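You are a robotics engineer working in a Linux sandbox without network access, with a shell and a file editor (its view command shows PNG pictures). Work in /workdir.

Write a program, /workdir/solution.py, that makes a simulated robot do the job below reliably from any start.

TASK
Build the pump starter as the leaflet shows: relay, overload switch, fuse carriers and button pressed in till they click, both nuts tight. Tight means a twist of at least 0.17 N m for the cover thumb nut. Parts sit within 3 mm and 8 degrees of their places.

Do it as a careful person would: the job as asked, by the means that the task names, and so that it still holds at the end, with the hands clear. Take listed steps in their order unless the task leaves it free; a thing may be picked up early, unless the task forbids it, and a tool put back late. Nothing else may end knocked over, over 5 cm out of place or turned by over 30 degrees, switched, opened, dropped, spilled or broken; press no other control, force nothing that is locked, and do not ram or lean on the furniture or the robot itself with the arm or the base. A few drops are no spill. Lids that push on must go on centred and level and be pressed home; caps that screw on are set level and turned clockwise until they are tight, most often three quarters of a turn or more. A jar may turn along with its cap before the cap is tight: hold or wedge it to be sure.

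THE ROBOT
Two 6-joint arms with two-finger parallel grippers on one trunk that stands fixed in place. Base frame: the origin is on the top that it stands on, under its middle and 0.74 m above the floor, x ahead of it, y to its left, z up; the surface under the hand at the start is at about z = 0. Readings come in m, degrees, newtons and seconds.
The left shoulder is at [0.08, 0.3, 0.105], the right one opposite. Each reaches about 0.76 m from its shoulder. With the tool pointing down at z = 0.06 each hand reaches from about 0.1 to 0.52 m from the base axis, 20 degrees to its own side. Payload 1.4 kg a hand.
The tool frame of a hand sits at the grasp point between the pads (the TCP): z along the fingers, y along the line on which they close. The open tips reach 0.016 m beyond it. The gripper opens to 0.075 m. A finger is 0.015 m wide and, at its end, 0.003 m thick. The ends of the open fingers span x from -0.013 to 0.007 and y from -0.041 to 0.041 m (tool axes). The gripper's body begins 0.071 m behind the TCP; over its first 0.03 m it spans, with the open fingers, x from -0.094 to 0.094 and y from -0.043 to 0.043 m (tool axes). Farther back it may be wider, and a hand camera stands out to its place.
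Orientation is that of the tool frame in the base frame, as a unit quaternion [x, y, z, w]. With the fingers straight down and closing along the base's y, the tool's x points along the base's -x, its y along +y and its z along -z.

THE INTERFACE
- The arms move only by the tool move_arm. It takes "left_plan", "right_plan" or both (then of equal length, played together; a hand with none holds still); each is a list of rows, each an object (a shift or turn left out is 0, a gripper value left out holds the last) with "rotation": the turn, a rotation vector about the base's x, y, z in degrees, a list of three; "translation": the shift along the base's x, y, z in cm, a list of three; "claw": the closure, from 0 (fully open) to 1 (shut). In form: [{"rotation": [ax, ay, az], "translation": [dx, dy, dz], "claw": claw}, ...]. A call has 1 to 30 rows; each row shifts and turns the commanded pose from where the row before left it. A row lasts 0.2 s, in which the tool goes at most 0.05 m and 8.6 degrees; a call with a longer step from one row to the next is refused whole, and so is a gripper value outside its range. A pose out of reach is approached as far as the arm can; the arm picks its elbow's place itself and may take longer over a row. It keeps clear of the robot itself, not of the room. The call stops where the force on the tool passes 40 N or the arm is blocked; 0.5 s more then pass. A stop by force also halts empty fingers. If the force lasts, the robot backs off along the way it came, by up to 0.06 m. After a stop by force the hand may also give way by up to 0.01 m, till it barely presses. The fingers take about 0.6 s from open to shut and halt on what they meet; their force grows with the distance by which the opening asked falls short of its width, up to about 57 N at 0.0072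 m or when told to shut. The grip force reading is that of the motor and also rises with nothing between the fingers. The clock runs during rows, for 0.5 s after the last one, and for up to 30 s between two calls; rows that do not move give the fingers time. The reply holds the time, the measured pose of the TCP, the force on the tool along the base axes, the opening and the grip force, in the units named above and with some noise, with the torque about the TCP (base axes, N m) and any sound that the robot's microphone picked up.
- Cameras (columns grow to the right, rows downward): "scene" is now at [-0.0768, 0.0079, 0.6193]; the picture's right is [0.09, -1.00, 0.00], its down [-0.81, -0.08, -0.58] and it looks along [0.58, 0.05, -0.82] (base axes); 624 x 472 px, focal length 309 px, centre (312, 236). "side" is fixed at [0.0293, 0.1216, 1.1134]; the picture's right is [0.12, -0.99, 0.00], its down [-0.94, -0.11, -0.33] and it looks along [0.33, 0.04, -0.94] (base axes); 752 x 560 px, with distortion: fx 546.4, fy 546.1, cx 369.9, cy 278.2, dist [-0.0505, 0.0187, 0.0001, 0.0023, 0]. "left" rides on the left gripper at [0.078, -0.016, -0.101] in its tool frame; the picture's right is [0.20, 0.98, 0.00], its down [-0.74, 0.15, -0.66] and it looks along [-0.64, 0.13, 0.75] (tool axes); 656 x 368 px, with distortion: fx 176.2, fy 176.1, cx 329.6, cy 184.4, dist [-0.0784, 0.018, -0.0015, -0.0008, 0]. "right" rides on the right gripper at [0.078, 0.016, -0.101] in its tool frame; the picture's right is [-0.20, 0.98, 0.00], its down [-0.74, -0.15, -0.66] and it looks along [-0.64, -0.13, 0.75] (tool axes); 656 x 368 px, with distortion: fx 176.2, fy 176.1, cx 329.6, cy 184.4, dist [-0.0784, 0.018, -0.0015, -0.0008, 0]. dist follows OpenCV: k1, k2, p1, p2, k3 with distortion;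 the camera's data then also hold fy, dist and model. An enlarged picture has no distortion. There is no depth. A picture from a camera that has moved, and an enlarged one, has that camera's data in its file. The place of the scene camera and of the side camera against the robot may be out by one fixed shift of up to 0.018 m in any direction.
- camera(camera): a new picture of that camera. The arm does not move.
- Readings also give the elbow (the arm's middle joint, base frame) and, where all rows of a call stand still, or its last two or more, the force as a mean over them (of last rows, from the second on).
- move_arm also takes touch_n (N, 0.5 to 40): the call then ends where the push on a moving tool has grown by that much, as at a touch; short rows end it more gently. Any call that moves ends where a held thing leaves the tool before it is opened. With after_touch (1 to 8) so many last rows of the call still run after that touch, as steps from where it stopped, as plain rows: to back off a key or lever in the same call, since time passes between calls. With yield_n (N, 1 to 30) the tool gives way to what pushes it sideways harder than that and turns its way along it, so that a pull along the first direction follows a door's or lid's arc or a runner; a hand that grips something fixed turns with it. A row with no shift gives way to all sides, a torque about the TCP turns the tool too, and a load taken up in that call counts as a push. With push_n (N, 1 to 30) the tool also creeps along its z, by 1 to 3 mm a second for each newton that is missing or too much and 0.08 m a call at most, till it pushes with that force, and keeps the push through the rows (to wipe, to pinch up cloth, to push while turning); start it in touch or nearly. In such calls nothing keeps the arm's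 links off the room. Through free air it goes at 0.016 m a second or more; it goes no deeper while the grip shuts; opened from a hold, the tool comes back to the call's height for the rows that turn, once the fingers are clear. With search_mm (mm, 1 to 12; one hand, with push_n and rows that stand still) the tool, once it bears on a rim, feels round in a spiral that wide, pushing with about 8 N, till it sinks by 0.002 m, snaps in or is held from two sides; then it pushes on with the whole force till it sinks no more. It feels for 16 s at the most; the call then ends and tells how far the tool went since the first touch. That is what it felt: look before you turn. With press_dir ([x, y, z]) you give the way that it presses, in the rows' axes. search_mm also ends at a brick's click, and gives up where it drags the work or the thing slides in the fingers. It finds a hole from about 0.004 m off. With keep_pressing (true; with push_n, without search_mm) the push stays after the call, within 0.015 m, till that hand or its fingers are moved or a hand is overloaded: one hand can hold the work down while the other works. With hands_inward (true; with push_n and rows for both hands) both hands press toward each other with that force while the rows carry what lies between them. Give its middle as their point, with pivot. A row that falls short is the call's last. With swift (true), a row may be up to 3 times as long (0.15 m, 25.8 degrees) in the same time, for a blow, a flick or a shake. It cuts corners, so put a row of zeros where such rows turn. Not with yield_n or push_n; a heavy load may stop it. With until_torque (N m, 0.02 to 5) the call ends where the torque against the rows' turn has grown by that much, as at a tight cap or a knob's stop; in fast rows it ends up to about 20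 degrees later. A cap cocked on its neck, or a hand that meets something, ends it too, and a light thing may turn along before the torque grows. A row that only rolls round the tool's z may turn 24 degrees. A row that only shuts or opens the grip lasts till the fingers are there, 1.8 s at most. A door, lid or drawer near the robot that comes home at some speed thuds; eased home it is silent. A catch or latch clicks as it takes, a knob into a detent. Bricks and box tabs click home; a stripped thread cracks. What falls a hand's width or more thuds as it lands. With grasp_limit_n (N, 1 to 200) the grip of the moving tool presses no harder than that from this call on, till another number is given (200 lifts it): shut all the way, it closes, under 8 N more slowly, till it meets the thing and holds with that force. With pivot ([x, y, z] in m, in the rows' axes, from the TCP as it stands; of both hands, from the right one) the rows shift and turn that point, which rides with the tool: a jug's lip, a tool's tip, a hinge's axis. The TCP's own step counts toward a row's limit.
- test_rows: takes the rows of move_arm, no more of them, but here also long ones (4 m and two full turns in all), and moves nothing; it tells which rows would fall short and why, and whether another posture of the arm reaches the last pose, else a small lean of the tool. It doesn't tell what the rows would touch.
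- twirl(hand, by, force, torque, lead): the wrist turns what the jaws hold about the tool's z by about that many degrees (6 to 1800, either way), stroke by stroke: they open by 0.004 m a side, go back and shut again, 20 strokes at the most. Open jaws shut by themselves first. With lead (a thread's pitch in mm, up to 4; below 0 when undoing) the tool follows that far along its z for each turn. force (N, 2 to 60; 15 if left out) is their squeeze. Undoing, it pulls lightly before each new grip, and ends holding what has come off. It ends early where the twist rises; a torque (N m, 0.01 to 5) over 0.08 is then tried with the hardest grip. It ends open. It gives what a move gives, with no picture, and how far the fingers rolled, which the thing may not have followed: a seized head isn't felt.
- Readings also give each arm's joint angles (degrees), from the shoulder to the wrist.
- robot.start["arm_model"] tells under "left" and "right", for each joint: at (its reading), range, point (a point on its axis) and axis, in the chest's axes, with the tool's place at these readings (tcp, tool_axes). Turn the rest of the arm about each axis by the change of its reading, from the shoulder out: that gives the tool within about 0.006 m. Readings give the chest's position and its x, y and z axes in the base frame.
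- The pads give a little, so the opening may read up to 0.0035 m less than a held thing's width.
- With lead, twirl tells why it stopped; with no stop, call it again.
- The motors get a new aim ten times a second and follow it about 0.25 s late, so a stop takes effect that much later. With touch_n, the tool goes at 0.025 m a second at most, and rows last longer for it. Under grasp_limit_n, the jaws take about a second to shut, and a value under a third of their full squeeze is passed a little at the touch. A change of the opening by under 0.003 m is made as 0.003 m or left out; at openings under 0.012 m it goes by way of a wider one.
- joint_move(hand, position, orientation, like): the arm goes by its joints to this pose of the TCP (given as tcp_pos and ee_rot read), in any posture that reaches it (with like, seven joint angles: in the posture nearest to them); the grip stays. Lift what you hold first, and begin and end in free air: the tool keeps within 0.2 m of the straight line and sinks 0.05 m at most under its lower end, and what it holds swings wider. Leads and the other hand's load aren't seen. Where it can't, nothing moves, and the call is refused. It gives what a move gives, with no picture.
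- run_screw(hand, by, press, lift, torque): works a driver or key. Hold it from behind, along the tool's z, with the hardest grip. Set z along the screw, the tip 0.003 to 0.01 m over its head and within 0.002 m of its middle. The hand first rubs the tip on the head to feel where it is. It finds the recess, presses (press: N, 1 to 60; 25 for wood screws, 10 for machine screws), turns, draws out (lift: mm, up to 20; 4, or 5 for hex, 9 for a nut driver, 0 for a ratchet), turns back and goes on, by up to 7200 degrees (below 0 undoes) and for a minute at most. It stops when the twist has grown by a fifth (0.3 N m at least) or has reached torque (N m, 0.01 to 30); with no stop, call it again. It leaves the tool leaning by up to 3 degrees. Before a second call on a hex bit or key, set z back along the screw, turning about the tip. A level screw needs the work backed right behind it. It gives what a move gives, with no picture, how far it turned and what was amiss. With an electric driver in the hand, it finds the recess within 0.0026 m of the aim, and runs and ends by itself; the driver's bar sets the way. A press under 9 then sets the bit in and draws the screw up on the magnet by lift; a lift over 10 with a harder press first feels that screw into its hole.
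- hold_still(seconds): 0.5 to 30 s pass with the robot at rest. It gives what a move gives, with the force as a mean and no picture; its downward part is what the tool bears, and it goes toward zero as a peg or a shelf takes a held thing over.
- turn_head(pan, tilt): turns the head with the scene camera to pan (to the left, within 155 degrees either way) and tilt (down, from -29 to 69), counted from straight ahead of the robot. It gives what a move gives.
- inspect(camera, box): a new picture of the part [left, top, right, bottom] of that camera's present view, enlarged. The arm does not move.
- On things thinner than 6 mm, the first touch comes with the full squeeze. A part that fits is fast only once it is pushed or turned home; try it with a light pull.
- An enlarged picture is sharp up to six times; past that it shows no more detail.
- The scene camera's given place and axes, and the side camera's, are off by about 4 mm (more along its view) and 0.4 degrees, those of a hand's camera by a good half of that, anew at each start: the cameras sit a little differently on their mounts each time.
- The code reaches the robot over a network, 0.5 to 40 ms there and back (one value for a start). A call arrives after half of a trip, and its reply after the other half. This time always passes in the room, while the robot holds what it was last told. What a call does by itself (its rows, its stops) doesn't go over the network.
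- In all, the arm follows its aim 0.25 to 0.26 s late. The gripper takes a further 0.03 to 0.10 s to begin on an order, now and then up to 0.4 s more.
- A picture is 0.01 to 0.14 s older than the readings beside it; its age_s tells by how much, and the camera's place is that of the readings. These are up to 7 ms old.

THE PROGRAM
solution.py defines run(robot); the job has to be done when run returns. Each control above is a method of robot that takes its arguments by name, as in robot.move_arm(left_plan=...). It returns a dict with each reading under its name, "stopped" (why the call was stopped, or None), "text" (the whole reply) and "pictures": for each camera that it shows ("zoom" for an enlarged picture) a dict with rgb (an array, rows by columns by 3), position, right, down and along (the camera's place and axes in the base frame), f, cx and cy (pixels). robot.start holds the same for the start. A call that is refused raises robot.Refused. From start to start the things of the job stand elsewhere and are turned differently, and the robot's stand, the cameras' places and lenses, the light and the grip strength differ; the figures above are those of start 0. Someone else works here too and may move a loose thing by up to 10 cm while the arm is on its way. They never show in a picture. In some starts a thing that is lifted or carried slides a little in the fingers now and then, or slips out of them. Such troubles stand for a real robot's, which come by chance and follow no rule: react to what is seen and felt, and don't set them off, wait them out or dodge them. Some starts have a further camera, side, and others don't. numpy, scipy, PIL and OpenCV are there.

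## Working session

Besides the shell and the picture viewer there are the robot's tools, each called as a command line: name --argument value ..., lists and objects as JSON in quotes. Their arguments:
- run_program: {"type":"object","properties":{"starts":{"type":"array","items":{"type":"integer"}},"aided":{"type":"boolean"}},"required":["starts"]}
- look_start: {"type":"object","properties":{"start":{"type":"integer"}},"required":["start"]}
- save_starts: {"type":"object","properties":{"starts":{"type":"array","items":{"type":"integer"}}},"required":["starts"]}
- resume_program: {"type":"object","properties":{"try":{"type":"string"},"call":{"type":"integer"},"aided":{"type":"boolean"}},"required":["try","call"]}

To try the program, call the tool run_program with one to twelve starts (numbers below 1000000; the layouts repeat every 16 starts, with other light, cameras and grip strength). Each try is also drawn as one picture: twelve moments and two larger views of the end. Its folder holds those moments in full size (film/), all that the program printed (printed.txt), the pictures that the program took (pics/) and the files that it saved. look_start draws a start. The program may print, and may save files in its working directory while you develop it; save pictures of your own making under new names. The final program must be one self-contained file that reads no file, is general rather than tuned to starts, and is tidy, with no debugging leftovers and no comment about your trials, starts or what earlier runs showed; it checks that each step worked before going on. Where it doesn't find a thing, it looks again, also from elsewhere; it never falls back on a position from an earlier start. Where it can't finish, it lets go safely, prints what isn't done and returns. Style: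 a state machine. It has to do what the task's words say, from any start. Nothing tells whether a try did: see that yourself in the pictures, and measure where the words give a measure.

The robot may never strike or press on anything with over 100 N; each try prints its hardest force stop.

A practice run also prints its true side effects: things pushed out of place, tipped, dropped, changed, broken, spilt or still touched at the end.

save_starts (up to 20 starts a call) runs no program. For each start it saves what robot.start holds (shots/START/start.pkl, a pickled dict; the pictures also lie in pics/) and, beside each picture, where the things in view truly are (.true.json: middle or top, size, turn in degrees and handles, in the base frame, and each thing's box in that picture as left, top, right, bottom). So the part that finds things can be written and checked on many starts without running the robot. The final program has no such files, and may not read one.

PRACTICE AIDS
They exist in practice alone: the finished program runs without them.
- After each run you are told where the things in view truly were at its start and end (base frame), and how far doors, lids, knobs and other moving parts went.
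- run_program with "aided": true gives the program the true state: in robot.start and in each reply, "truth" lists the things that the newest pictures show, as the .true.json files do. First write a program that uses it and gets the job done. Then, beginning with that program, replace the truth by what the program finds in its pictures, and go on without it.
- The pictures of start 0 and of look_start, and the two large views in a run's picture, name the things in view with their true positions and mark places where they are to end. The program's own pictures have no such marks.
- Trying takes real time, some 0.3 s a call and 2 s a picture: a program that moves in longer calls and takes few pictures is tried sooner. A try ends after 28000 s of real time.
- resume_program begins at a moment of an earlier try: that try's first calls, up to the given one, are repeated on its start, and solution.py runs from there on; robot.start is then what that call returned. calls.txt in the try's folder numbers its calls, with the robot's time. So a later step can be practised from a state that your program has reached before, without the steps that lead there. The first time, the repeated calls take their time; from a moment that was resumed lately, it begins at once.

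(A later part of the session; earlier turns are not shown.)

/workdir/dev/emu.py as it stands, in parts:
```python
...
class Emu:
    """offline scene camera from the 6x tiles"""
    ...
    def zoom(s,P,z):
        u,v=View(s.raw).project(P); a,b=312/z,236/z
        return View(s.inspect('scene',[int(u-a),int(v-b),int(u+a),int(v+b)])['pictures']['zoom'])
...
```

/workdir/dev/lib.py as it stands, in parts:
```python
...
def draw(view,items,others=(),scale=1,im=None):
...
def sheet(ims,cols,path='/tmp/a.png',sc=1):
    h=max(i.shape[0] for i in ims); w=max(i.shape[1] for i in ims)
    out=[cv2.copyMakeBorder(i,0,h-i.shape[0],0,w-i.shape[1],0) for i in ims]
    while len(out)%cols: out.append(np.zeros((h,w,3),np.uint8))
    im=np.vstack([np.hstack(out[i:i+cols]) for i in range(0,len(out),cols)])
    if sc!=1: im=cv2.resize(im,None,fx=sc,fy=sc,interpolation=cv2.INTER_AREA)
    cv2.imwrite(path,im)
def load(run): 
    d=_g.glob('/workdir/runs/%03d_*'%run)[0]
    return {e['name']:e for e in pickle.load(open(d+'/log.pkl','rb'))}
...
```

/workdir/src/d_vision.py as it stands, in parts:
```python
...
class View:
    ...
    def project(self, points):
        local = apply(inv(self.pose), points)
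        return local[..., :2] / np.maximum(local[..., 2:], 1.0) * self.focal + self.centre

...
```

```bash
cd /workdir; cat src/d_vision.py src/e_kinematics.py
```

```text
# --------------------------------------------------------------------------------------------
# Pictures, and fitting models to them
# --------------------------------------------------------------------------------------------

MAT = np.array([75.0, 135, 108])
OPPONENT = np.array([[0.33, 0.34, 0.33], [0.7, -0.7, 0.0], [0.4, 0.4, -0.8]], np.float32)


def tone(rgb):
    """Log brightness and two log colour ratios: edges in them don't depend on the light."""
    return np.log(np.asarray(rgb, np.float32) + 20) @ OPPONENT.T


def picture_pose(picture):
    return frame(picture["right"], picture["down"], picture["along"],
                 np.asarray(picture["position"]) * 1000)


class View:
    """A picture without distortion, and the pose that its camera is believed to have."""

    def __init__(self, picture, correction=np.eye(4)):
        self.rgb = np.asarray(picture["rgb"])
        self.given = picture_pose(picture)
        self.pose = correction @ self.given
        self.focal = np.array([picture["f"], picture.get("fy", picture["f"])], float)
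        self.centre = np.array([picture["cx"], picture["cy"]], float) - 0.5
        self.size = np.array(self.rgb.shape[1::-1])
        if picture.get("dist") is not None:
            lens = np.r_[np.c_[np.diag(self.focal), self.centre], [Z]]
            self.rgb = cv2.undistort(self.rgb, lens, np.asarray(picture["dist"], float))
        self.tones = cv2.GaussianBlur(tone(self.rgb), (0, 0), 0.8)

    def project(self, points):
        local = apply(inv(self.pose), points)
        return local[..., :2] / np.maximum(local[..., 2:], 1.0) * self.focal + self.centre

    def rays(self, pixels):
        """Directions through these pixels, one unit deep."""
        flat = (np.asarray(pixels, float) - self.centre) / self.focal
        return np.c_[flat, np.ones(len(flat))] @ self.pose[:3, :3].T

    def on_level(self, pixels, height):
        rays = self.rays(pixels)
        return self.pose[:3, 3] + rays * (height - self.pose[2, 3]) / np.minimum(rays[:, 2:], -0.02)

    def depth(self, points):
        return (np.asarray(points) - self.pose[:3, 3]) @ self.pose[:3, 2]

    def shows(self, pixels, margin=3):
        return ((pixels > margin) & (pixels < self.size - 1 - margin)).all(-1)

    def sample(self, pixels, image=None):
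        pixels = np.asarray(pixels, np.float32)
        return cv2.remap(self.tones if image is None else image, pixels[..., 0], pixels[..., 1],
                         cv2.INTER_LINEAR, borderMode=cv2.BORDER_REPLICATE)

    def render(self, pixels, scene):
        """The depth and expected colour at these pixels; scene is a list of (body, pose)."""
        rays = self.rays(pixels)
        depth = np.full(len(rays), np.inf)
        colour = np.tile(MAT, (len(rays), 1))
        for body, pose in scene:
            outline = self.project(apply(pose, body.points))
            lows = np.minimum.reduceat(outline, body.starts[:-1])
            highs = np.maximum.reduceat(outline, body.starts[:-1])
            near = np.flatnonzero(((pixels >= lows.min(0)) & (pixels <= highs.max(0))).all(1))
            origin, local = apply(inv(pose), self.pose[:3, 3]), rays[near] @ pose[:3, :3]
            u, v = pixels[near].T
            for solid, low, high in zip(body.solids, lows, highs):
                inside = np.flatnonzero((u >= low[0]) & (u <= high[0]) & (v >= low[1]) & (v <= high[1]))
                if len(inside):
                    reach, face = solid.entry(origin, local[inside])
                    hit = reach < depth[near[inside]]
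                    where = near[inside[hit]]
                    depth[where] = reach[hit]
                    up = solid.planes[face[hit], :3] @ pose[2, :3]
                    shade = 0.64 + 0.36 * np.maximum(up, -0.4)[:, None]
                    colour[where] = np.nan if solid.colour is None else solid.colour * shade
        return depth, colour


class Edges:
    """The edges of a body that a view should show, with the change of tone across each."""

    def __init__(self, view, body, pose, others=()):
        sight = apply(inv(pose), view.pose[:3, 3]) - body.samples
        left, right = ((face * sight).sum(1) > 0 for face in body.faces)
        creased = (body.faces[0] * body.faces[1]).sum(1) < 0.9
        points = apply(pose, body.samples)
        pixels, depth = view.project(points), view.depth(points)
        index = np.flatnonzero(((left != right) | (left & creased)) & view.shows(pixels) & (depth > 20))
        points, pixels, depth = points[index], pixels[index], depth[index]
        along = view.project(points + 0.1 * body.tangents[index] @ pose[:3, :3].T) - pixels
        across = np.c_[-along[:, 1], along[:, 0]] / (norm(along, axis=1, keepdims=True) + 1e-9)
        probes = np.vstack([pixels + side * across for side in (-0.1, 0.1, -1.5, 1.5)])
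        reach, colour = view.render(probes, [(body, pose), *others])
        reach, tones = reach.reshape(4, -1), tone(colour).reshape(4, -1, 3)
        change = tones[3] - tones[2]
        contrast = norm(np.nan_to_num(change), axis=1)
        seen = (np.abs(reach[:2] - depth) < 0.3 + depth / view.focal[0]).any(0)
        keep = seen & (contrast > 0.16) & (np.nan_to_num((tones[1] - tones[0]) * change).sum(1) > 0.01)
        self.view, self.index = view, index[keep]
        self.points, self.pixels, self.across = points[keep], pixels[keep], across[keep]
        self.change, self.contrast = change[keep] / contrast[keep, None], contrast[keep]

    def __len__(self):
        return len(self.index)

    def profiles(self, reach):
        """How well the picture matches each edge, for each whole-pixel offset across it."""
        steps = np.arange(-reach - 1, reach + 2)[None, :, None]
        line = self.pixels[:, None] + steps * self.across[:, None]
        along = (self.across[:, ::-1] * (1.5, -1.5))[:, None]
        tones = sum(self.view.sample(line + side * along) for side in (-1, 0, 1)) / 3
        return ((tones[:, 2:] - tones[:, :-2]) * self.change[:, None]).sum(2)

    def candidates(self, reach):
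        """The offsets of the peaks across each edge, and how much each is like the edge."""
        match = self.profiles(reach + 1)
        before, here, after = match[:, :-2], match[:, 1:-1], match[:, 2:]
        peak = (here > before) & (here >= after) & (here > 0.03)
        fine = 0.5 * (before - after) / np.minimum(before - 2 * here + after, -1e-6)
        likeness = np.where(peak, here / (0.25 * self.contrast[:, None] + 0.03), 0)
        likeness = np.minimum(likeness, 2.0) ** 2
        best = np.argsort(-likeness, axis=1)[:, :6]
        offsets = np.arange(-reach, reach + 1) + np.clip(fine, -0.5, 0.5)
        return np.take_along_axis(offsets, best, 1), np.take_along_axis(likeness, best, 1)

    def slopes(self, twists):
        """Pixels of movement across each edge for one unit of each twist."""
        moved = [self.points + 0.01 * (np.cross(t[:3], self.points) + t[3:]) for t in twists]
        return np.column_stack([((self.view.project(m) - self.pixels) * self.across).sum(1) * 100
                                for m in moved])


def assign(offsets, likeness, expected, blur):
    """Softly pairs each edge with the peaks near where it is expected: offset and certainty."""
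    odds = likeness * np.exp(-0.5 * ((offsets - expected[:, None]) / blur) ** 2)
    total = odds.sum(1)
    return (odds * offsets).sum(1) / (total + 1e-9), total / (total + 0.15)


class Fit:
    """Where a body was found: its pose, the share of its edges that match, and their number."""

    def __init__(self, pose, score=0.0, count=0, amounts=None, information=None):
        self.pose, self.score, self.count = pose, score, count
        self.amounts, self.information = amounts, information


def fit(views, body, pose, twists, others=(), reaches=(16, 6, 3), attached=()):
    """Moves a body along the twists until its edges lie on those of the pictures.

    others stay where they are and only hide or back the body; attached (body, pose in the
    body's frame) do the same but move with it. reaches are the search widths in pixels.
    """
    twists = np.array(twists)
    amounts, result = np.zeros(len(twists)), Fit(pose)
    for reach in reaches:
        now = screw(amounts @ twists) @ pose
        scene = [*others, *((part, now @ place) for part, place in attached)]
        edges = [e for e in (Edges(view, body, now, scene) for view in views) if len(e)]
        if sum(map(len, edges)) < 12:
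            return Fit(pose)
        offsets, likeness = map(np.vstack, zip(*(e.candidates(reach) for e in edges)))
        slopes = np.vstack([e.slopes(twists) for e in edges])
        step = np.zeros(len(twists))
        for blur in np.geomspace(0.6 * reach, max(0.8, 0.12 * reach), 10):
            target, certainty = assign(offsets, likeness, slopes @ step, blur)
            weights = certainty / (2 * blur ** 2)
            information = slopes.T @ (weights[:, None] * slopes)
            step = np.linalg.solve(information + np.eye(len(twists)),
                                   slopes.T @ (weights * target) - amounts)
        amounts = amounts + step
        score = assign(offsets, likeness, slopes @ step, 0.8)[1].mean()
        result = Fit(screw(amounts @ twists) @ pose, score, len(offsets), amounts, information)
    return result


def slide(view, body, pose, reach, others=()):
    """The shift in pixels, up to reach, at which the picture best matches the body's edges."""
    edges = Edges(view, body, pose, others)
    if len(edges) < 12:
        return np.zeros(2), 0.0
    stride = max(1, round(reach / 14))
    tones = cv2.GaussianBlur(view.tones, (0, 0), 0.6 * stride)
    some = slice(None, None, max(1, len(edges) // 350))
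    grid = np.arange(-reach, reach + 1, stride)
    shifts = np.array(list(itertools.product(grid, grid)))
    middle = edges.pixels[some, None] + shifts
    span = edges.across[some, None] * (0.6 * stride + 0.6)
    change = view.sample(middle + span, tones) - view.sample(middle - span, tones)
    match = (change * edges.change[some, None]).sum(2) / (0.4 * edges.contrast[some, None] + 0.03)
    scores = np.clip(match, -0.5, 1).mean(0)
    return shifts[scores.argmax()].astype(float), float(scores.max())


def swing(view, point, pixels):
    """The turn about the camera that moves a point by so many pixels in the picture."""
    before = point - view.pose[:3, 3]
    after = view.rays([view.project(point) + pixels])[0]
    axis = np.cross(before, after)
    about = shift(*view.pose[:3, 3])
    return about @ turn(axis / (norm(axis) + 1e-12) * angle_between(before, after)) @ inv(about)


# --------------------------------------------------------------------------------------------
# The robot's build
# --------------------------------------------------------------------------------------------

SIGN = {"left": 1, "right": -1}
LOWEST = np.array([-148.0, -88, 2, -88, 2, -118])
HIGHEST = np.array([173.0, 118, 175, 88, 178, 118])
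UPPER_ARM, FOREARM, WRIST, HAND = 264.0, (245.0, 60.0), 74.0, (44.0, 166.3)
OPEN_GAP, TIP = 75.0, 15.2
DOWN = ry(180)


def shoulder(side):
    return np.array([60.0, 300.0 * SIGN[side], 105.0])


def hinge(axis, angles, origin=(0, 0, 0)):
    """Poses turned about a coordinate axis, one for each angle."""
    angles = np.radians(angles)
    poses = np.zeros(np.shape(angles) + (4, 4))
    a, b = (axis + 1) % 3, (axis + 2) % 3
    poses[..., axis, axis] = poses[..., 3, 3] = 1
    poses[..., a, a] = poses[..., b, b] = np.cos(angles)
    poses[..., b, a] = np.sin(angles)
    poses[..., a, b] = -np.sin(angles)
    poses[..., :3, 3] = origin
    return poses


def links(side, joints):
    """The poses of the six links and of the tool, for one or many sets of joint angles."""
    q, sign = np.moveaxis(np.asarray(joints, float), -1, 0), SIGN[side]
    steps = (hinge(2, -sign * q[0], shoulder(side)), hinge(1, q[1], (20, 0, 0)),
             hinge(1, q[2] - 90, (0, 0, UPPER_ARM)), hinge(1, q[3] - 90, (FOREARM[0], 0, FOREARM[1])),
             hinge(0, sign * (q[4] - 90), (0, 0, -WRIST)), hinge(2, sign * q[5]),
             shift(-HAND[0], 0, -HAND[1]) @ DOWN)
    return list(itertools.accumulate(steps, np.matmul))


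def joints_for(side, poses):
    """The joint angles for one or many tool poses; not a number where the arm is too short."""
    sign = SIGN[side]
    wrist = poses[..., :3, 3] - HAND[0] * poses[..., :3, 0] - HAND[1] * poses[..., :3, 2] - shoulder(side)
    yaw = np.degrees(np.arctan2(wrist[..., 1], wrist[..., 0]))
    local = hinge(2, -yaw) @ poses
    pitch = np.arctan2(-local[..., 0, 2], -local[..., 2, 2])
    lean = np.degrees(np.arcsin(np.clip(local[..., 1, 2], -1, 1)))
    rest = hinge(0, -lean) @ hinge(1, -np.degrees(pitch)) @ local @ DOWN
    roll = np.degrees(np.arctan2(rest[..., 1, 0], rest[..., 0, 0]))
    out = np.hypot(wrist[..., 0], wrist[..., 1]) + WRIST * np.sin(pitch) - 20
    up = wrist[..., 2] + WRIST * np.cos(pitch)
    length = np.hypot(*FOREARM)
    cosine = (out ** 2 + up ** 2 - UPPER_ARM ** 2 - length ** 2) / (2 * UPPER_ARM * length)
    bend = np.arccos(np.where(np.abs(cosine) < 1, cosine, np.nan))
    lift = np.degrees(np.arctan2(out, up) - np.arctan2(length * np.sin(bend), UPPER_ARM + length * np.cos(bend)))
    elbow = np.degrees(bend + np.arctan2(FOREARM[1], FOREARM[0]))
    return np.stack([-sign * yaw, lift, elbow, np.degrees(pitch) + 180 - lift - elbow,
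                     90 + sign * lean, sign * roll], -1)


def gravity_torques(side, chain):
    """About how hard the arm's own weight loads each joint, in N m."""
    weights = ((1, (0, 0, 132), 11.8), (2, (120, 0, 54), 8.3), (3, (0, 0, -50), 4.5),
               (4, (0, 0, -5), 3.4), (5, (0, 0, -65), 6.9))
    torques = np.zeros(chain[0].shape[:-2] + (6,))
    for joint, axis, sign in ((1, 1, 1), (2, 1, 1), (3, 1, 1), (4, 0, SIGN[side])):
        about = chain[joint][..., :3, axis] * sign
        for link, centre, weight in weights[joint - 1:]:
            lever = (chain[link] @ (*centre, 1) - chain[joint][..., 3]) / 1000
            torques[..., joint] += weight * (lever[..., 0] * about[..., 1] - lever[..., 1] * about[..., 0])
    return torques


def finger_body(sign):
    """One finger in the tool's frame, with its pad at y = 0."""
    def level(z, back, inner, outer, heel):
        return [(x, sign * y, z) for x, y in ((back, inner), (5.7, inner), (5.7, outer), (back, inner + heel))]

    levels = [level(TIP, -5.8, 0.1, 2.95, 1.2), level(-6.4, -23.1, 0.1, 6.4, 2),
              level(-28, -45.1, 2.2, 14.3, 3), level(-42, -63, 3.5, 21, 12),
              level(-53, -94, 4.5, 28, 23), level(-76, -94, 4.5, 28, 23)]
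    return Body([Solid(a + b, (52, 52, 56) if i < 2 else None)
                 for i, (a, b) in enumerate(zip(levels, levels[1:]))])


def palm_body(side):
    """The gripper's body and its camera, in the tool's frame."""
    y = -17 * SIGN[side]
    stalk = [(x, v + dy, z + dz) for x, v, z in ((-18, 0, -125), (85, y, -119))
             for dy in (-6, 6) for dz in (-6, 6)]
    cube = apply(shift(89, y, -114) @ rz(-11 * SIGN[side]) @ ry(-41),
                 list(itertools.product((-12, 12), repeat=3)))
    return Body([block((-94, 8), (-48, 48), (-95, -69)), block((-94, -70), (-17, 17), (-113, -95)),
                 lathe([(31, -200), (31, -95)], None, (-HAND[0], 0), 10), Solid(stalk), Solid(cube)])


FINGERS = {sign: finger_body(sign) for sign in (-1, 1)}
PALMS = {side: palm_body(side) for side in SIGN}
LIMBS = {1: Body([block((-38, 38), (-50, 50), (-35, 300))]),
         2: Body([block((-38, 60), (-50, 50), (-38, 90)), block((60, 275), (-36, 36), (22, 92))]),
         3: Body([block((-38, 70), (-40, 40), (-108, 32))])}
STAND = Body([lathe([(50, 0), (50, 30), (26, 45)], sides=12), lathe([(26, 0), (26, 450)], sides=12)]
             + [solid for y in (-300, 300) for solid in (
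                 block((22, 98), (y - 102, y + 102), (0, 22)), lathe([(50, 0), (50, 135)], None, (60, y), 12))])


def fingers_at(tool, gap):
    return [(body, tool @ shift(0, sign * gap / 2, 0)) for sign, body in FINGERS.items()]
```

```bash
cd /workdir; cat dev/lib.py dev/emu.py dev/ex.py; cat solution.py
```

```text
import glob as _g, pickle, time, sys, os, json
for _f in sorted(_g.glob('/workdir/src/*.py')):
    exec(compile(open(_f).read(),_f,'exec'))
np.set_printoptions(precision=2,suppress=True,linewidth=170)
def draw(view,items,others=(),scale=1,im=None):
    if im is None:
        im=np.ascontiguousarray(view.rgb[...,::-1]); im=(255*(im/255.)**0.8).astype(np.uint8)
        im=cv2.resize(im,None,fx=scale,fy=scale,interpolation=cv2.INTER_CUBIC)
    for k,(b,p) in enumerate(items):
        e=Edges(view,b,p,[x for j,x in enumerate(items) if j!=k]+list(others))
        if not len(e): continue
        o,l=e.candidates(3); _,c=assign(o,l,np.zeros(len(e)),1.0)
        for (u,v),ci in zip((e.pixels+.5)*scale-.5,c):
            cv2.circle(im,(int(u*16),int(v*16)),12 if scale>1 else 6,(0,255,255) if ci>.5 else (0,0,255),-1,cv2.LINE_AA,4)
    return im
def sheet(ims,cols,path='/tmp/a.png',sc=1):
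    h=max(i.shape[0] for i in ims); w=max(i.shape[1] for i in ims)
    out=[cv2.copyMakeBorder(i,0,h-i.shape[0],0,w-i.shape[1],0) for i in ims]
    while len(out)%cols: out.append(np.zeros((h,w,3),np.uint8))
    im=np.vstack([np.hstack(out[i:i+cols]) for i in range(0,len(out),cols)])
    if sc!=1: im=cv2.resize(im,None,fx=sc,fy=sc,interpolation=cv2.INTER_AREA)
    cv2.imwrite(path,im)
def load(run): 
    d=_g.glob('/workdir/runs/%03d_*'%run)[0]
    return {e['name']:e for e in pickle.load(open(d+'/log.pkl','rb'))}
def six(M): return np.r_[M[:3,3],turn_between(np.eye(4),M)]
def bundle(build,P,items,fixed=(),rounds=(5,3,3),twist=None,show=True):
    """items: list of [view,pose,others]; refines parameters and each pose"""
    P=dict(P); K=[k for k in P if k not in fixed]
    for reach in rounds:
        b=build(P); dP=[]
        for k in K:
            q=dict(P); q[k]+=0.01; d=(build(q).points-b.points)/0.01
            dP.append(d[b.ends[:,0]]*(1-b.share)+d[b.ends[:,1]]*b.share)
        rows=[];O=[];Lk=[];tw=[]
        for j,(v,p,oth) in enumerate(items):
            e=Edges(v,b,p,oth); o,l=e.candidates(reach); t=twist(p) if twist else freedoms(p,(3,3,3),(2,2,2)); tw.append(np.array(t)); n=len(t)
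            J=np.zeros((len(e),len(K)+n*len(items)))
            for i,d in enumerate(dP): J[:,i]=((v.project(e.points+0.01*d[e.index]@p[:3,:3].T)-e.pixels)*e.across).sum(1)*100
            J[:,len(K)+n*j:len(K)+n*j+n]=e.slopes(t); rows.append(J);O.append(o);Lk.append(l)
        J=np.vstack(rows);O=np.vstack(O);Lk=np.vstack(Lk); x=np.zeros(J.shape[1])
        for blur in np.geomspace(0.6*reach,0.9,8):
            t,c=assign(O,Lk,J@x,blur); w=c/(2*blur**2); H=J.T@(w[:,None]*J)+np.eye(len(x)); x=np.linalg.solve(H,J.T@(w*t))
        for i,k in enumerate(K): P[k]+=x[i]
        for j,it in enumerate(items): it[1]=screw(x[len(K)+n*j:len(K)+n*j+n]@tw[j])@it[1]
    sd=np.sqrt(np.diag(np.linalg.inv(H)))
    if show: print('score %.2f'%c.mean(),' '.join('%s=%.2f%s'%(k,P[k],'?' if sd[i]>.15 else '') for i,k in enumerate(K)))
    return P
def bundle2(build,P,groups,twist,fixed=(),rounds=(5,3,3),damp=1.0):
    """groups: list of dict(pose=,shots=[(view,arg,others)]); poses have a prior about their first value"""
    P=dict(P); K=[k for k in P if k not in fixed]
    for g in groups:
        if 'tw' not in g: g['tw']=np.array(twist(g['pose'])); g['x']=np.zeros(len(g['tw'])); g['now']=g['pose']
    n=len(groups[0]['tw'])
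    for reach in rounds:
        cache={}; rows=[];O=[];Lk=[]
        for j,g in enumerate(groups):
            p=g['now']
            for v,arg,oth in g['shots']:
                if arg not in cache:
                    b=build(P,arg); dP=[]
                    for k in K:
                        q=dict(P); q[k]+=0.01; d=(build(q,arg).points-b.points)/0.01
                        dP.append(d[b.ends[:,0]]*(1-b.share)+d[b.ends[:,1]]*b.share)
                    cache[arg]=b,dP
                b,dP=cache[arg]; e=Edges(v,b,p,oth)
                if not len(e): continue
                o,l=e.candidates(reach); J=np.zeros((len(e),len(K)+n*len(groups)))
                for i,d in enumerate(dP): J[:,i]=((v.project(e.points+0.01*d[e.index]@p[:3,:3].T)-e.pixels)*e.across).sum(1)*100
                J[:,len(K)+n*j:len(K)+n*j+n]=e.slopes(g['tw']); rows.append(J);O.append(o);Lk.append(l)
        J=np.vstack(rows);O=np.vstack(O);Lk=np.vstack(Lk); x=np.zeros(J.shape[1]); x0=np.r_[np.zeros(len(K)),np.concatenate([g['x'] for g in groups])]
        pr=np.r_[np.full(len(K),damp),np.ones(len(x)-len(K))]
        for blur in np.geomspace(0.6*reach,0.9,8):
            t,c=assign(O,Lk,J@x,blur); w=c/(2*blur**2); H=J.T@(w[:,None]*J)+np.diag(pr); x=np.linalg.solve(H,J.T@(w*t)-x0)
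        for i,k in enumerate(K): P[k]+=x[i]
        for j,g in enumerate(groups): g['x']=g['x']+x[len(K)+n*j:len(K)+n*j+n]; g['now']=screw(g['x']@g['tw'])@g['pose']
    sd=np.sqrt(np.diag(np.linalg.inv(H)))
    print('score %.2f'%c.mean(),' '.join('%s=%.2f%s'%(k,P[k],'?' if sd[i]>.3 else '') for i,k in enumerate(K)))
    return P
from lib import *
class Emu:
    """offline scene camera from the 6x tiles"""
    def __init__(s,st,run=8):
        d=f'/workdir/runs/{run:03d}_start{st}'; L=pickle.load(open(d+'/log.pkl','rb')); s.raw=L[0]['pic']; s.r=L[0]['r']; s.truth=pickle.load(open(d+'/truth.pkl','rb'))
        s.start=dict(pickle.load(open(f'/workdir/shots/{st}/start.pkl','rb'))); s.start.update(s.r); s.start['pictures']=dict(s.start['pictures'],scene=s.raw)
        big=cv2.resize(s.raw['rgb'],None,fx=6,fy=6,interpolation=cv2.INTER_CUBIC); s.f=s.raw['f']*6; s.c=np.array([312,236.])*6; s.n=0
        for e in L[1:]:
            p=e['pic']; k=s.f/p['f']; M=np.array([[k,0,s.c[0]-.5-k*(p['cx']-.5)],[0,k,s.c[1]-.5-k*(p['cy']-.5)]])
            m=np.zeros(p['rgb'].shape[:2],np.uint8); m[4:-4,4:-4]=1
            w=cv2.warpAffine(m,M,big.shape[1::-1],flags=cv2.INTER_NEAREST)>0
            big[w]=cv2.warpAffine(p['rgb'],M,big.shape[1::-1],flags=cv2.INTER_CUBIC)[w]
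        s.big=big
    def camera(s,camera): return {'pictures':{camera:s.raw}}
    def inspect(s,camera,box):
        s.n+=1; l,t,r,b=box; z=min(624/(r-l),472/(b-t)); k=z/6; w,h=int(round((r-l)*z)),int(round((b-t)*z))
        src=s.big if k>0.8 else cv2.GaussianBlur(s.big,(0,0),0.4/k)
        im=cv2.warpAffine(src,np.array([[k,0,-l*z+.5*k-.5],[0,k,-t*z+.5*k-.5]]),(w,h),flags=cv2.INTER_LINEAR)
        return {'pictures':{'zoom':dict(s.raw,rgb=im,f=s.raw['f']*z,cx=(312-l)*z,cy=(236-t)*z)}}
    def zoom(s,P,z):
        u,v=View(s.raw).project(P); a,b=312/z,236/z
        return View(s.inspect('scene',[int(u-a),int(v-b),int(u+a),int(v+b)])['pictures']['zoom'])
if __name__=='__main__':
    E=[Emu(i) for i in range(8)]
    ims=[draw(View(e.raw),[]) for e in E]
    for e,im in zip(E,ims):
        v=View(e.raw); uu,vv=np.meshgrid(np.arange(0,624,3),np.arange(0,472,3)); px=np.c_[uu.ravel(),vv.ravel()].astype(float)
        sc=[(STAND,np.eye(4))]
        for side in SIGN:
            ch=links(side,np.delete(e.r[side+'_joint angles'],2)); sc+=[(b,ch[k]) for k,b in LIMBS.items()]+[(PALMS[side],ch[6])]+fingers_at(ch[6],75)
        d,c=v.render(px,sc); 
        for u,w in px[np.isfinite(d)].astype(int): im[w,u]=(0,0,255)
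    sheet([ims[i] for i in (0,1,3,6)],2)
import numpy as np, time, pickle, json
from kin import *
np.set_printoptions(precision=4,suppress=True,linewidth=170)
def pose(r,side): return T(Rot.from_quat(r[side+'_ee_rot']).as_matrix(), r[side+'_tcp_pos'])
def joints(r,side): return np.delete(np.array(r[side+'_joint angles']),2)
def rv(R): return np.degrees(Rot.from_matrix(R).as_rotvec())
class Arm:
    def __init__(s,robot,side):
        s.robot=robot; s.side=side; s.r=robot.start; s.cmd=pose(s.r,side)
    def now(s): return pose(s.r,s.side)
    def rows(s,M,step=0.03,turn=7):
        d=M[:3,3]-s.cmd[:3,3]; w=rv(M[:3,:3]@s.cmd[:3,:3].T)
        n=int(max(1,np.ceil(np.linalg.norm(d)/step),np.ceil(np.linalg.norm(w)/turn)))
        return [dict(translation=list(100*d/n),rotation=list(w/n)) for _ in range(n)]
    def go(s,M,claw=None,still=0,step=0.03,**kw):
        rows=s.rows(M,step)+[dict(translation=[0,0,0]) for _ in range(still)]
        if claw is not None: rows[0]['claw']=claw
        s.r=s.robot.move_arm(**{s.side+'_plan':rows},**kw); s.cmd=M.copy()
        return s.r
    def err(s):
        N=s.now(); return np.r_[1000*(N[:3,3]-s.cmd[:3,3]), rv(N[:3,:3]@s.cmd[:3,:3].T)]
def proj(p,X):
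    X=np.atleast_2d(X)-p['position']; z=X@p['along']; x=X@p['right']/z; y=X@p['down']/z
    if 'dist' in p:
        k1,k2,p1,p2,k3=p['dist']; r2=x*x+y*y; g=1+k1*r2+k2*r2*r2
        x,y=x*g+2*p1*x*y+p2*(r2+2*x*x), y*g+p1*(r2+2*y*y)+2*p2*x*y
    return np.c_[p['f']*x+p['cx'],p.get('fy',p['f'])*y+p['cy']]
LOG=[]
def snap(robot,cam,name,centre=None,half=None,zoom=None,r=None,ref=None):
    """picture; with centre (3D) and zoom an enlarged one"""
    if centre is None: p=robot.camera(camera=cam)['pictures'][cam]
    else:
        h,w=ref['rgb'].shape[:2]; u,v=proj(ref,centre)[0]; a,b=w/zoom/2,h/zoom/2
        u=np.clip(u,a,w-a); v=np.clip(v,b,h-b)
        p=robot.inspect(camera=cam,box=[int(u-a),int(v-b),int(u+a),int(v+b)])['pictures']['zoom']
    LOG.append(dict(name=name,cam=cam,pic=p,r=None if r is None else {k:v for k,v in r.items() if k not in('pictures','text')}))
    from PIL import Image; Image.fromarray(p['rgb']).save(name+'.png')
    return p
def save(): pickle.dump(LOG,open('log.pkl','wb')); print(' '*2500)
import sys; sys.path.insert(0,'/workdir/dev')
from ex import *
def run(robot):
    L=Arm(robot,'left'); R=Arm(robot,'right'); plans={}
    for A,s in ((L,1),(R,-1)):
        q0=ik(A.side,A.cmd); q1=np.array([-95,0,90,72,90,0.]); qm=np.array([q0[0],0,90,72,90,0.]); rows=[]
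        for q in [q0+(qm-q0)*t for t in np.linspace(0,1,8)[1:]]+[qm+(q1-qm)*t for t in np.linspace(0,1,22)[1:]]:
            m=fk(A.side,q); rows+=A.rows(m,0.05,8.6); A.cmd=m
        plans[A.side+'_plan']=rows
    r=robot.move_arm(**plans); 
    if r['stopped']: print(r['stopped'])
    p=snap(robot,'scene','raw',r=r)
    for j in range(4):
        for i in range(5):
            box=[52+104*i-4,96+79*j-3,52+104*i+108,96+79*j+82]
            LOG.append(dict(name=f't{j}{i}',pic=robot.inspect(camera='scene',box=box)['pictures']['zoom']))
    pickle.dump(robot.start['truth'],open('truth.pkl','wb'))
    save()
```

View /workdir/start0/pics/000_scene.png

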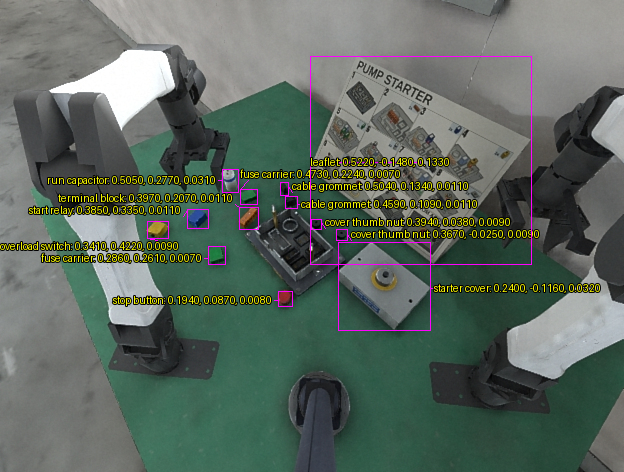

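```bash
cd /workdir; python3 -c "
import pickle,json
t=pickle.load(open('runs/008_start0/truth.pkl','rb'))
print(type(t)); print(json.dumps(t)[:2500])
"; ls runs/006_start14 | head -80; ls shots/0 shots/0/pics; ls runs/008_start0 runs/008_start0/film
```

```text
<class 'list'>
[{"name": "run capacitor", "centre": [0.505, 0.277, 0.031], "size": [0.03, 0.03, 0.061], "yaw": 12.0, "tilt": 0, "foot_top_z": [0.0, 0.061]}, {"name": "terminal block", "centre": [0.397, 0.207, 0.011], "size": [0.054, 0.016, 0.022], "yaw": 154.0, "tilt": 0, "foot_top_z": [0.0, 0.022]}, {"name": "cable grommet", "centre": [0.504, 0.134, 0.011], "size": [0.026, 0.012, 0.023], "yaw": -146.0, "tilt": 0, "foot_top_z": [0.0, 0.023]}, {"name": "cable grommet", "centre": [0.459, 0.109, 0.011], "size": [0.026, 0.012, 0.023], "yaw": 121.0, "tilt": 0, "foot_top_z": [0.0, 0.023]}, {"name": "starter cover", "centre": [0.24, -0.116, 0.032], "size": [0.156, 0.106, 0.064], "yaw": -131.0, "tilt": 0, "foot_top_z": [0.0, 0.064]}, {"name": "start relay", "centre": [0.385, 0.335, 0.011], "size": [0.022, 0.028, 0.038], "yaw": 153.0, "tilt": 90, "foot_top_z": [0.0, 0.022]}, {"name": "overload switch", "centre": [0.341, 0.422, 0.009], "size": [0.018, 0.032, 0.039], "yaw": -15.0, "tilt": 90, "foot_top_z": [0.0, 0.018]}, {"name": "fuse carrier", "centre": [0.473, 0.224, 0.007], "size": [0.014, 0.036, 0.03], "yaw": -145.0, "tilt": 90, "foot_top_z": [0.0, 0.014]}, {"name": "fuse carrier", "centre": [0.286, 0.261, 0.007], "size": [0.014, 0.036, 0.03], "yaw": 115.0, "tilt": 90, "foot_top_z": [0.0, 0.014]}, {"name": "cover thumb nut", "centre": [0.394, 0.038, 0.009], "size": [0.024, 0.024, 0.017], "yaw": -100.0, "tilt": 0, "foot_top_z": [0.0, 0.017]}, {"name": "cover thumb nut", "centre": [0.367, -0.025, 0.009], "size": [0.024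, 0.024, 0.017], "yaw": 103.0, "tilt": 0, "foot_top_z": [0.0, 0.017]}, {"name": "stop button", "centre": [0.194, 0.087, 0.008], "size": [0.028, 0.028, 0.016], "yaw": 29.0, "tilt": 0, "foot_top_z": [0.0, 0.016]}, {"name": "leaflet", "centre": [0.522, -0.148, 0.133], "size": [0.42, 0.193, 0.265], "yaw": -133.0, "tilt": 0, "foot_top_z": [0.0, 0.265]}]
calls.txt
film
film.png
left0.png
left1.png
left10.png
left11.png
left12.png
left13.png
left14.png
left15.png
left16.png
left17.png
left18.png
left19.png
left2.png
left20.png
left21.png
left3.png
left4.png
left5.png
left6.png
left7.png
left8.png
left9.png
left_f0.png
left_f1.png
left_f2.png
left_f3.png
left_fs0.png
left_fs3.png
left_fz0.png
left_fz1.png
left_fz2.png
left_fz3.png
log.pkl
p0_sc.png
p10_sc.png
p11_sc.png
p1_sc.png
p2_sc.png
p4_sc.png
p5_sc.png
p6_sc.png
p7_sc.png
p8_sc.png
p9_sc.png
pics
printed.txt
right0.png
right1.png
right10.png
right11.png
right12.png
right13.png
right14.png
right15.png
right16.png
right17.png
right18.png
right19.png
right2.png
right20.png
right21.png
right3.png
right4.png
right5.png
right6.png
right7.png
right8.png
right9.png
right_f0.png
right_f1.png
right_f2.png
right_f3.png
right_fs0.png
right_fs3.png
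right_fz0.png
right_fz1.png
right_fz2.png
shots/0:
pics
start.pkl

shots/0/pics:
000_left.json
000_left.png
000_left.true.json
000_right.json
000_right.png
000_right.true.json
000_scene.json
000_scene.png
000_scene.true.json
000_side.json
000_side.png
000_side.true.json
runs/008_start0:
calls.txt
film
film.png
log.pkl
pics
printed.txt
raw.png
solution.py
truth.pkl

runs/008_start0/film:
00_0s.png
01_0s.png
02_6s.png
03_6s.png
04_6s.png
05_6s.png
06_6s.png
07_6s.png
08_6s.png
09_6s.png
10_7s.png
11_7s.png
```

```bash
cd /workdir; cat > dev/parts0.py <<'E'
from emu import *
E=[Emu(i) for i in range(8)]
names=sys.argv[1].split(',')
ims=[]
for n in names:
  for e in E:
    for t in e.truth:
        if n in t['name']:
            v=e.zoom(np.array(t['centre'])*1000,6); u,w=v.project(np.array(t['centre'])*1000).astype(int)
            im=draw(v,[]); im=cv2.copyMakeBorder(im,100,100,100,100,0); ims.append(cv2.resize(im[w+100-75:w+100+75,u+100-75:u+100+75],None,fx=1.3,fy=1.3,interpolation=cv2.INTER_CUBIC)); break
sheet(ims,8)
E
cd dev; python3 parts0.py relay,overload,fuse,terminal,grommet,nut,button
```

```text
(no output)
```

View /tmp/a.png

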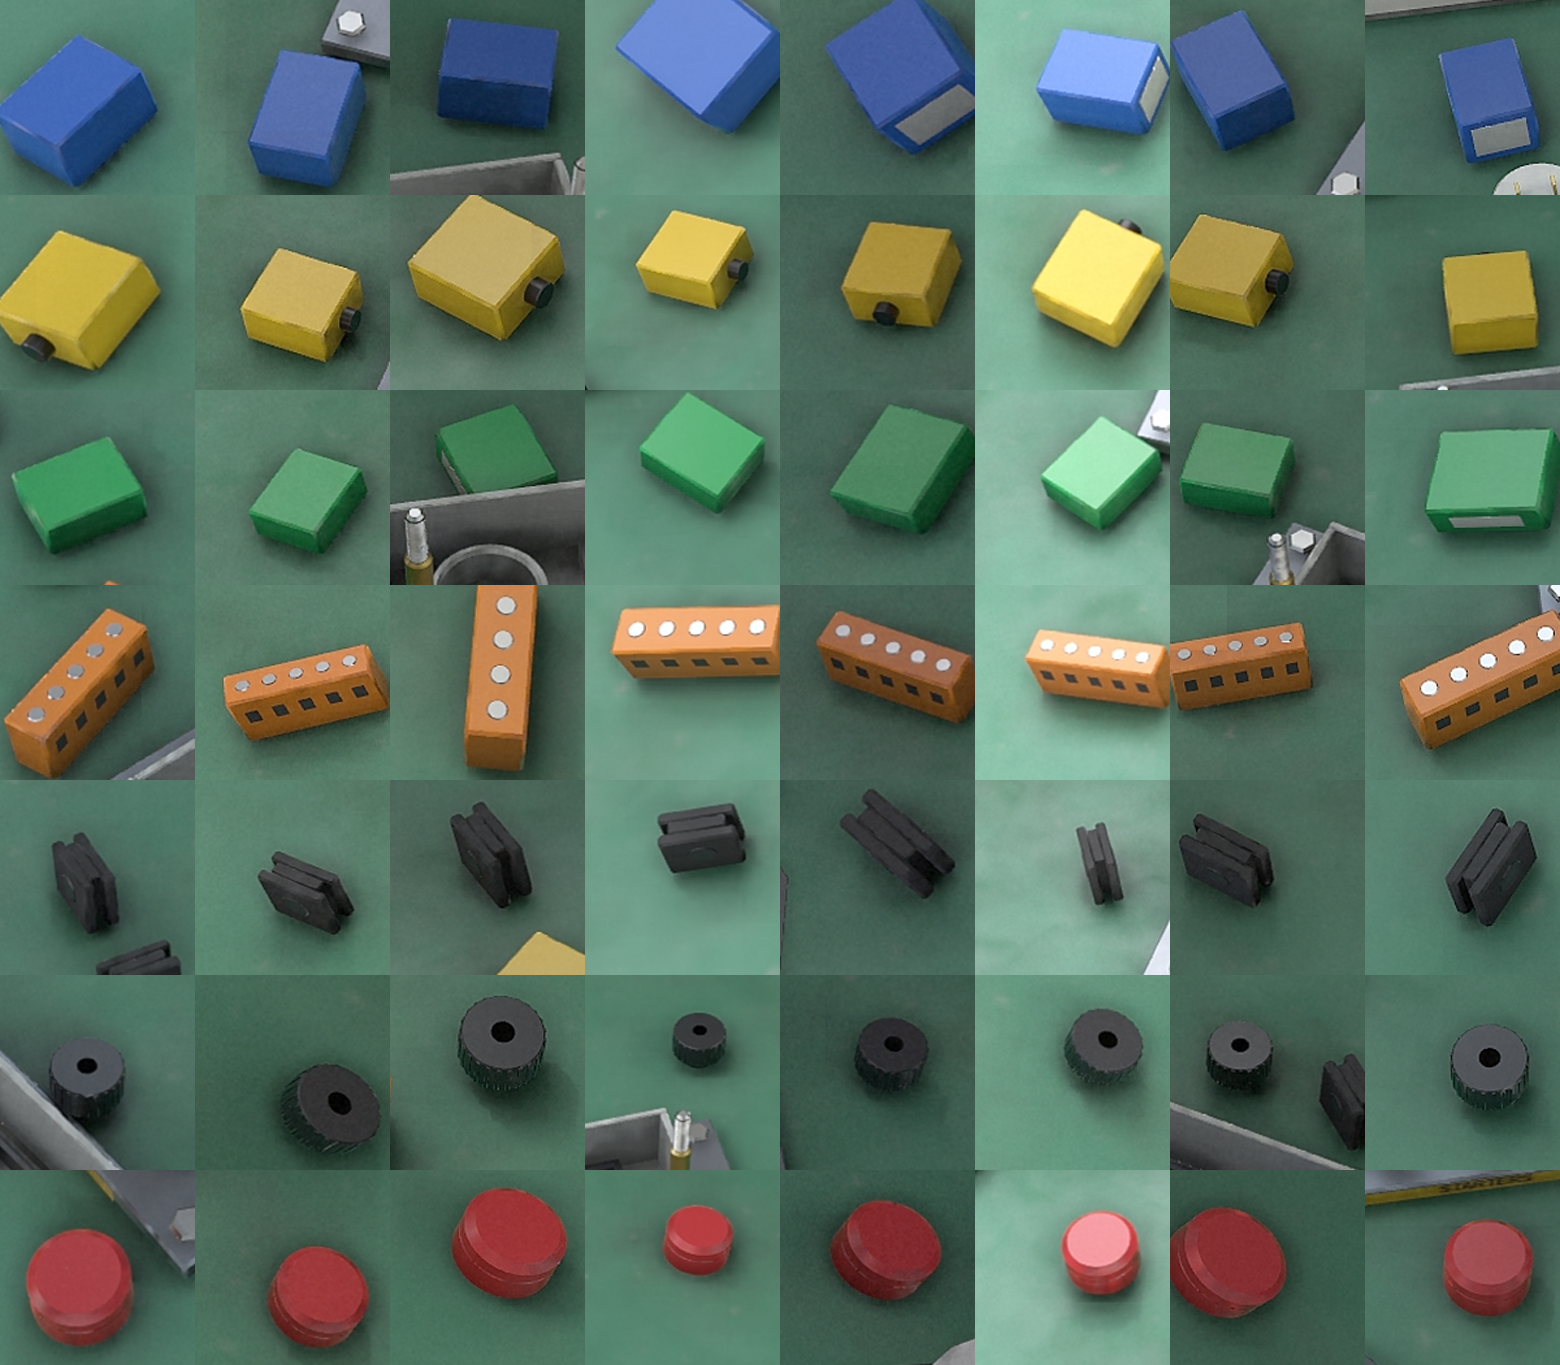

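```bash
cd /workdir; cat > dev/parts1.py <<'E'
from emu import *
E=[Emu(i) for i in range(8)]
ims=[]
for n,z,half in (('starter cover',4,230),):
  for e in E:
    for t in e.truth:
        if n in t['name']:
            v=e.zoom(np.array(t['centre'])*1000,z); u,w=v.project(np.array(t['centre'])*1000).astype(int)
            im=draw(v,[]); im=cv2.copyMakeBorder(im,100,100,100,100,0); ims.append(cv2.resize(im[w+100-half:w+100+half,u+100-half:u+100+half],(380,380),interpolation=cv2.INTER_AREA)); print(t); break
row=[]
for e in E:
    for t in e.truth:
        if 'capac' in t['name']:
            v=e.zoom(np.array(t['centre'])*1000,6); u,w=v.project(np.array(t['centre'])*1000).astype(int)
            im=draw(v,[]); row.append(im[w-110:w+110,u-95:u+95])
ims+=[np.hstack(row[i:i+2]) for i in range(0,8,2)]
sheet(ims,4)
E
cd dev; python3 parts1.py
```

```text
{'name': 'starter cover', 'centre': [0.24, -0.116, 0.032], 'size': [0.156, 0.106, 0.064], 'yaw': -131.0, 'tilt': 0, 'foot_top_z': [0.0, 0.064]}
{'name': 'starter cover', 'centre': [0.339, -0.033, 0.032], 'size': [0.156, 0.106, 0.064], 'yaw': -5.0, 'tilt': 0, 'foot_top_z': [0.0, 0.064]}
{'name': 'starter cover', 'centre': [0.455, -0.355, 0.032], 'size': [0.156, 0.106, 0.064], 'yaw': -84.0, 'tilt': 0, 'foot_top_z': [0.0, 0.064]}
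{'name': 'starter cover', 'centre': [0.283, -0.498, 0.032], 'size': [0.156, 0.106, 0.064], 'yaw': 158.0, 'tilt': 0, 'foot_top_z': [0.0, 0.064]}
{'name': 'starter cover', 'centre': [0.359, -0.362, 0.032], 'size': [0.156, 0.106, 0.064], 'yaw': 3.0, 'tilt': 0, 'foot_top_z': [0.0, 0.064]}
{'name': 'starter cover', 'centre': [0.501, -0.118, 0.032], 'size': [0.156, 0.106, 0.064], 'yaw': -154.0, 'tilt': 0, 'foot_top_z': [0.0, 0.064]}
{'name': 'starter cover', 'centre': [0.387, -0.026, 0.032], 'size': [0.156, 0.106, 0.064], 'yaw': -84.0, 'tilt': 0, 'foot_top_z': [0.0, 0.064]}
{'name': 'starter cover', 'centre': [0.339, -0.37, 0.032], 'size': [0.156, 0.106, 0.064], 'yaw': 145.0, 'tilt': 0, 'foot_top_z': [0.0, 0.064]}
```

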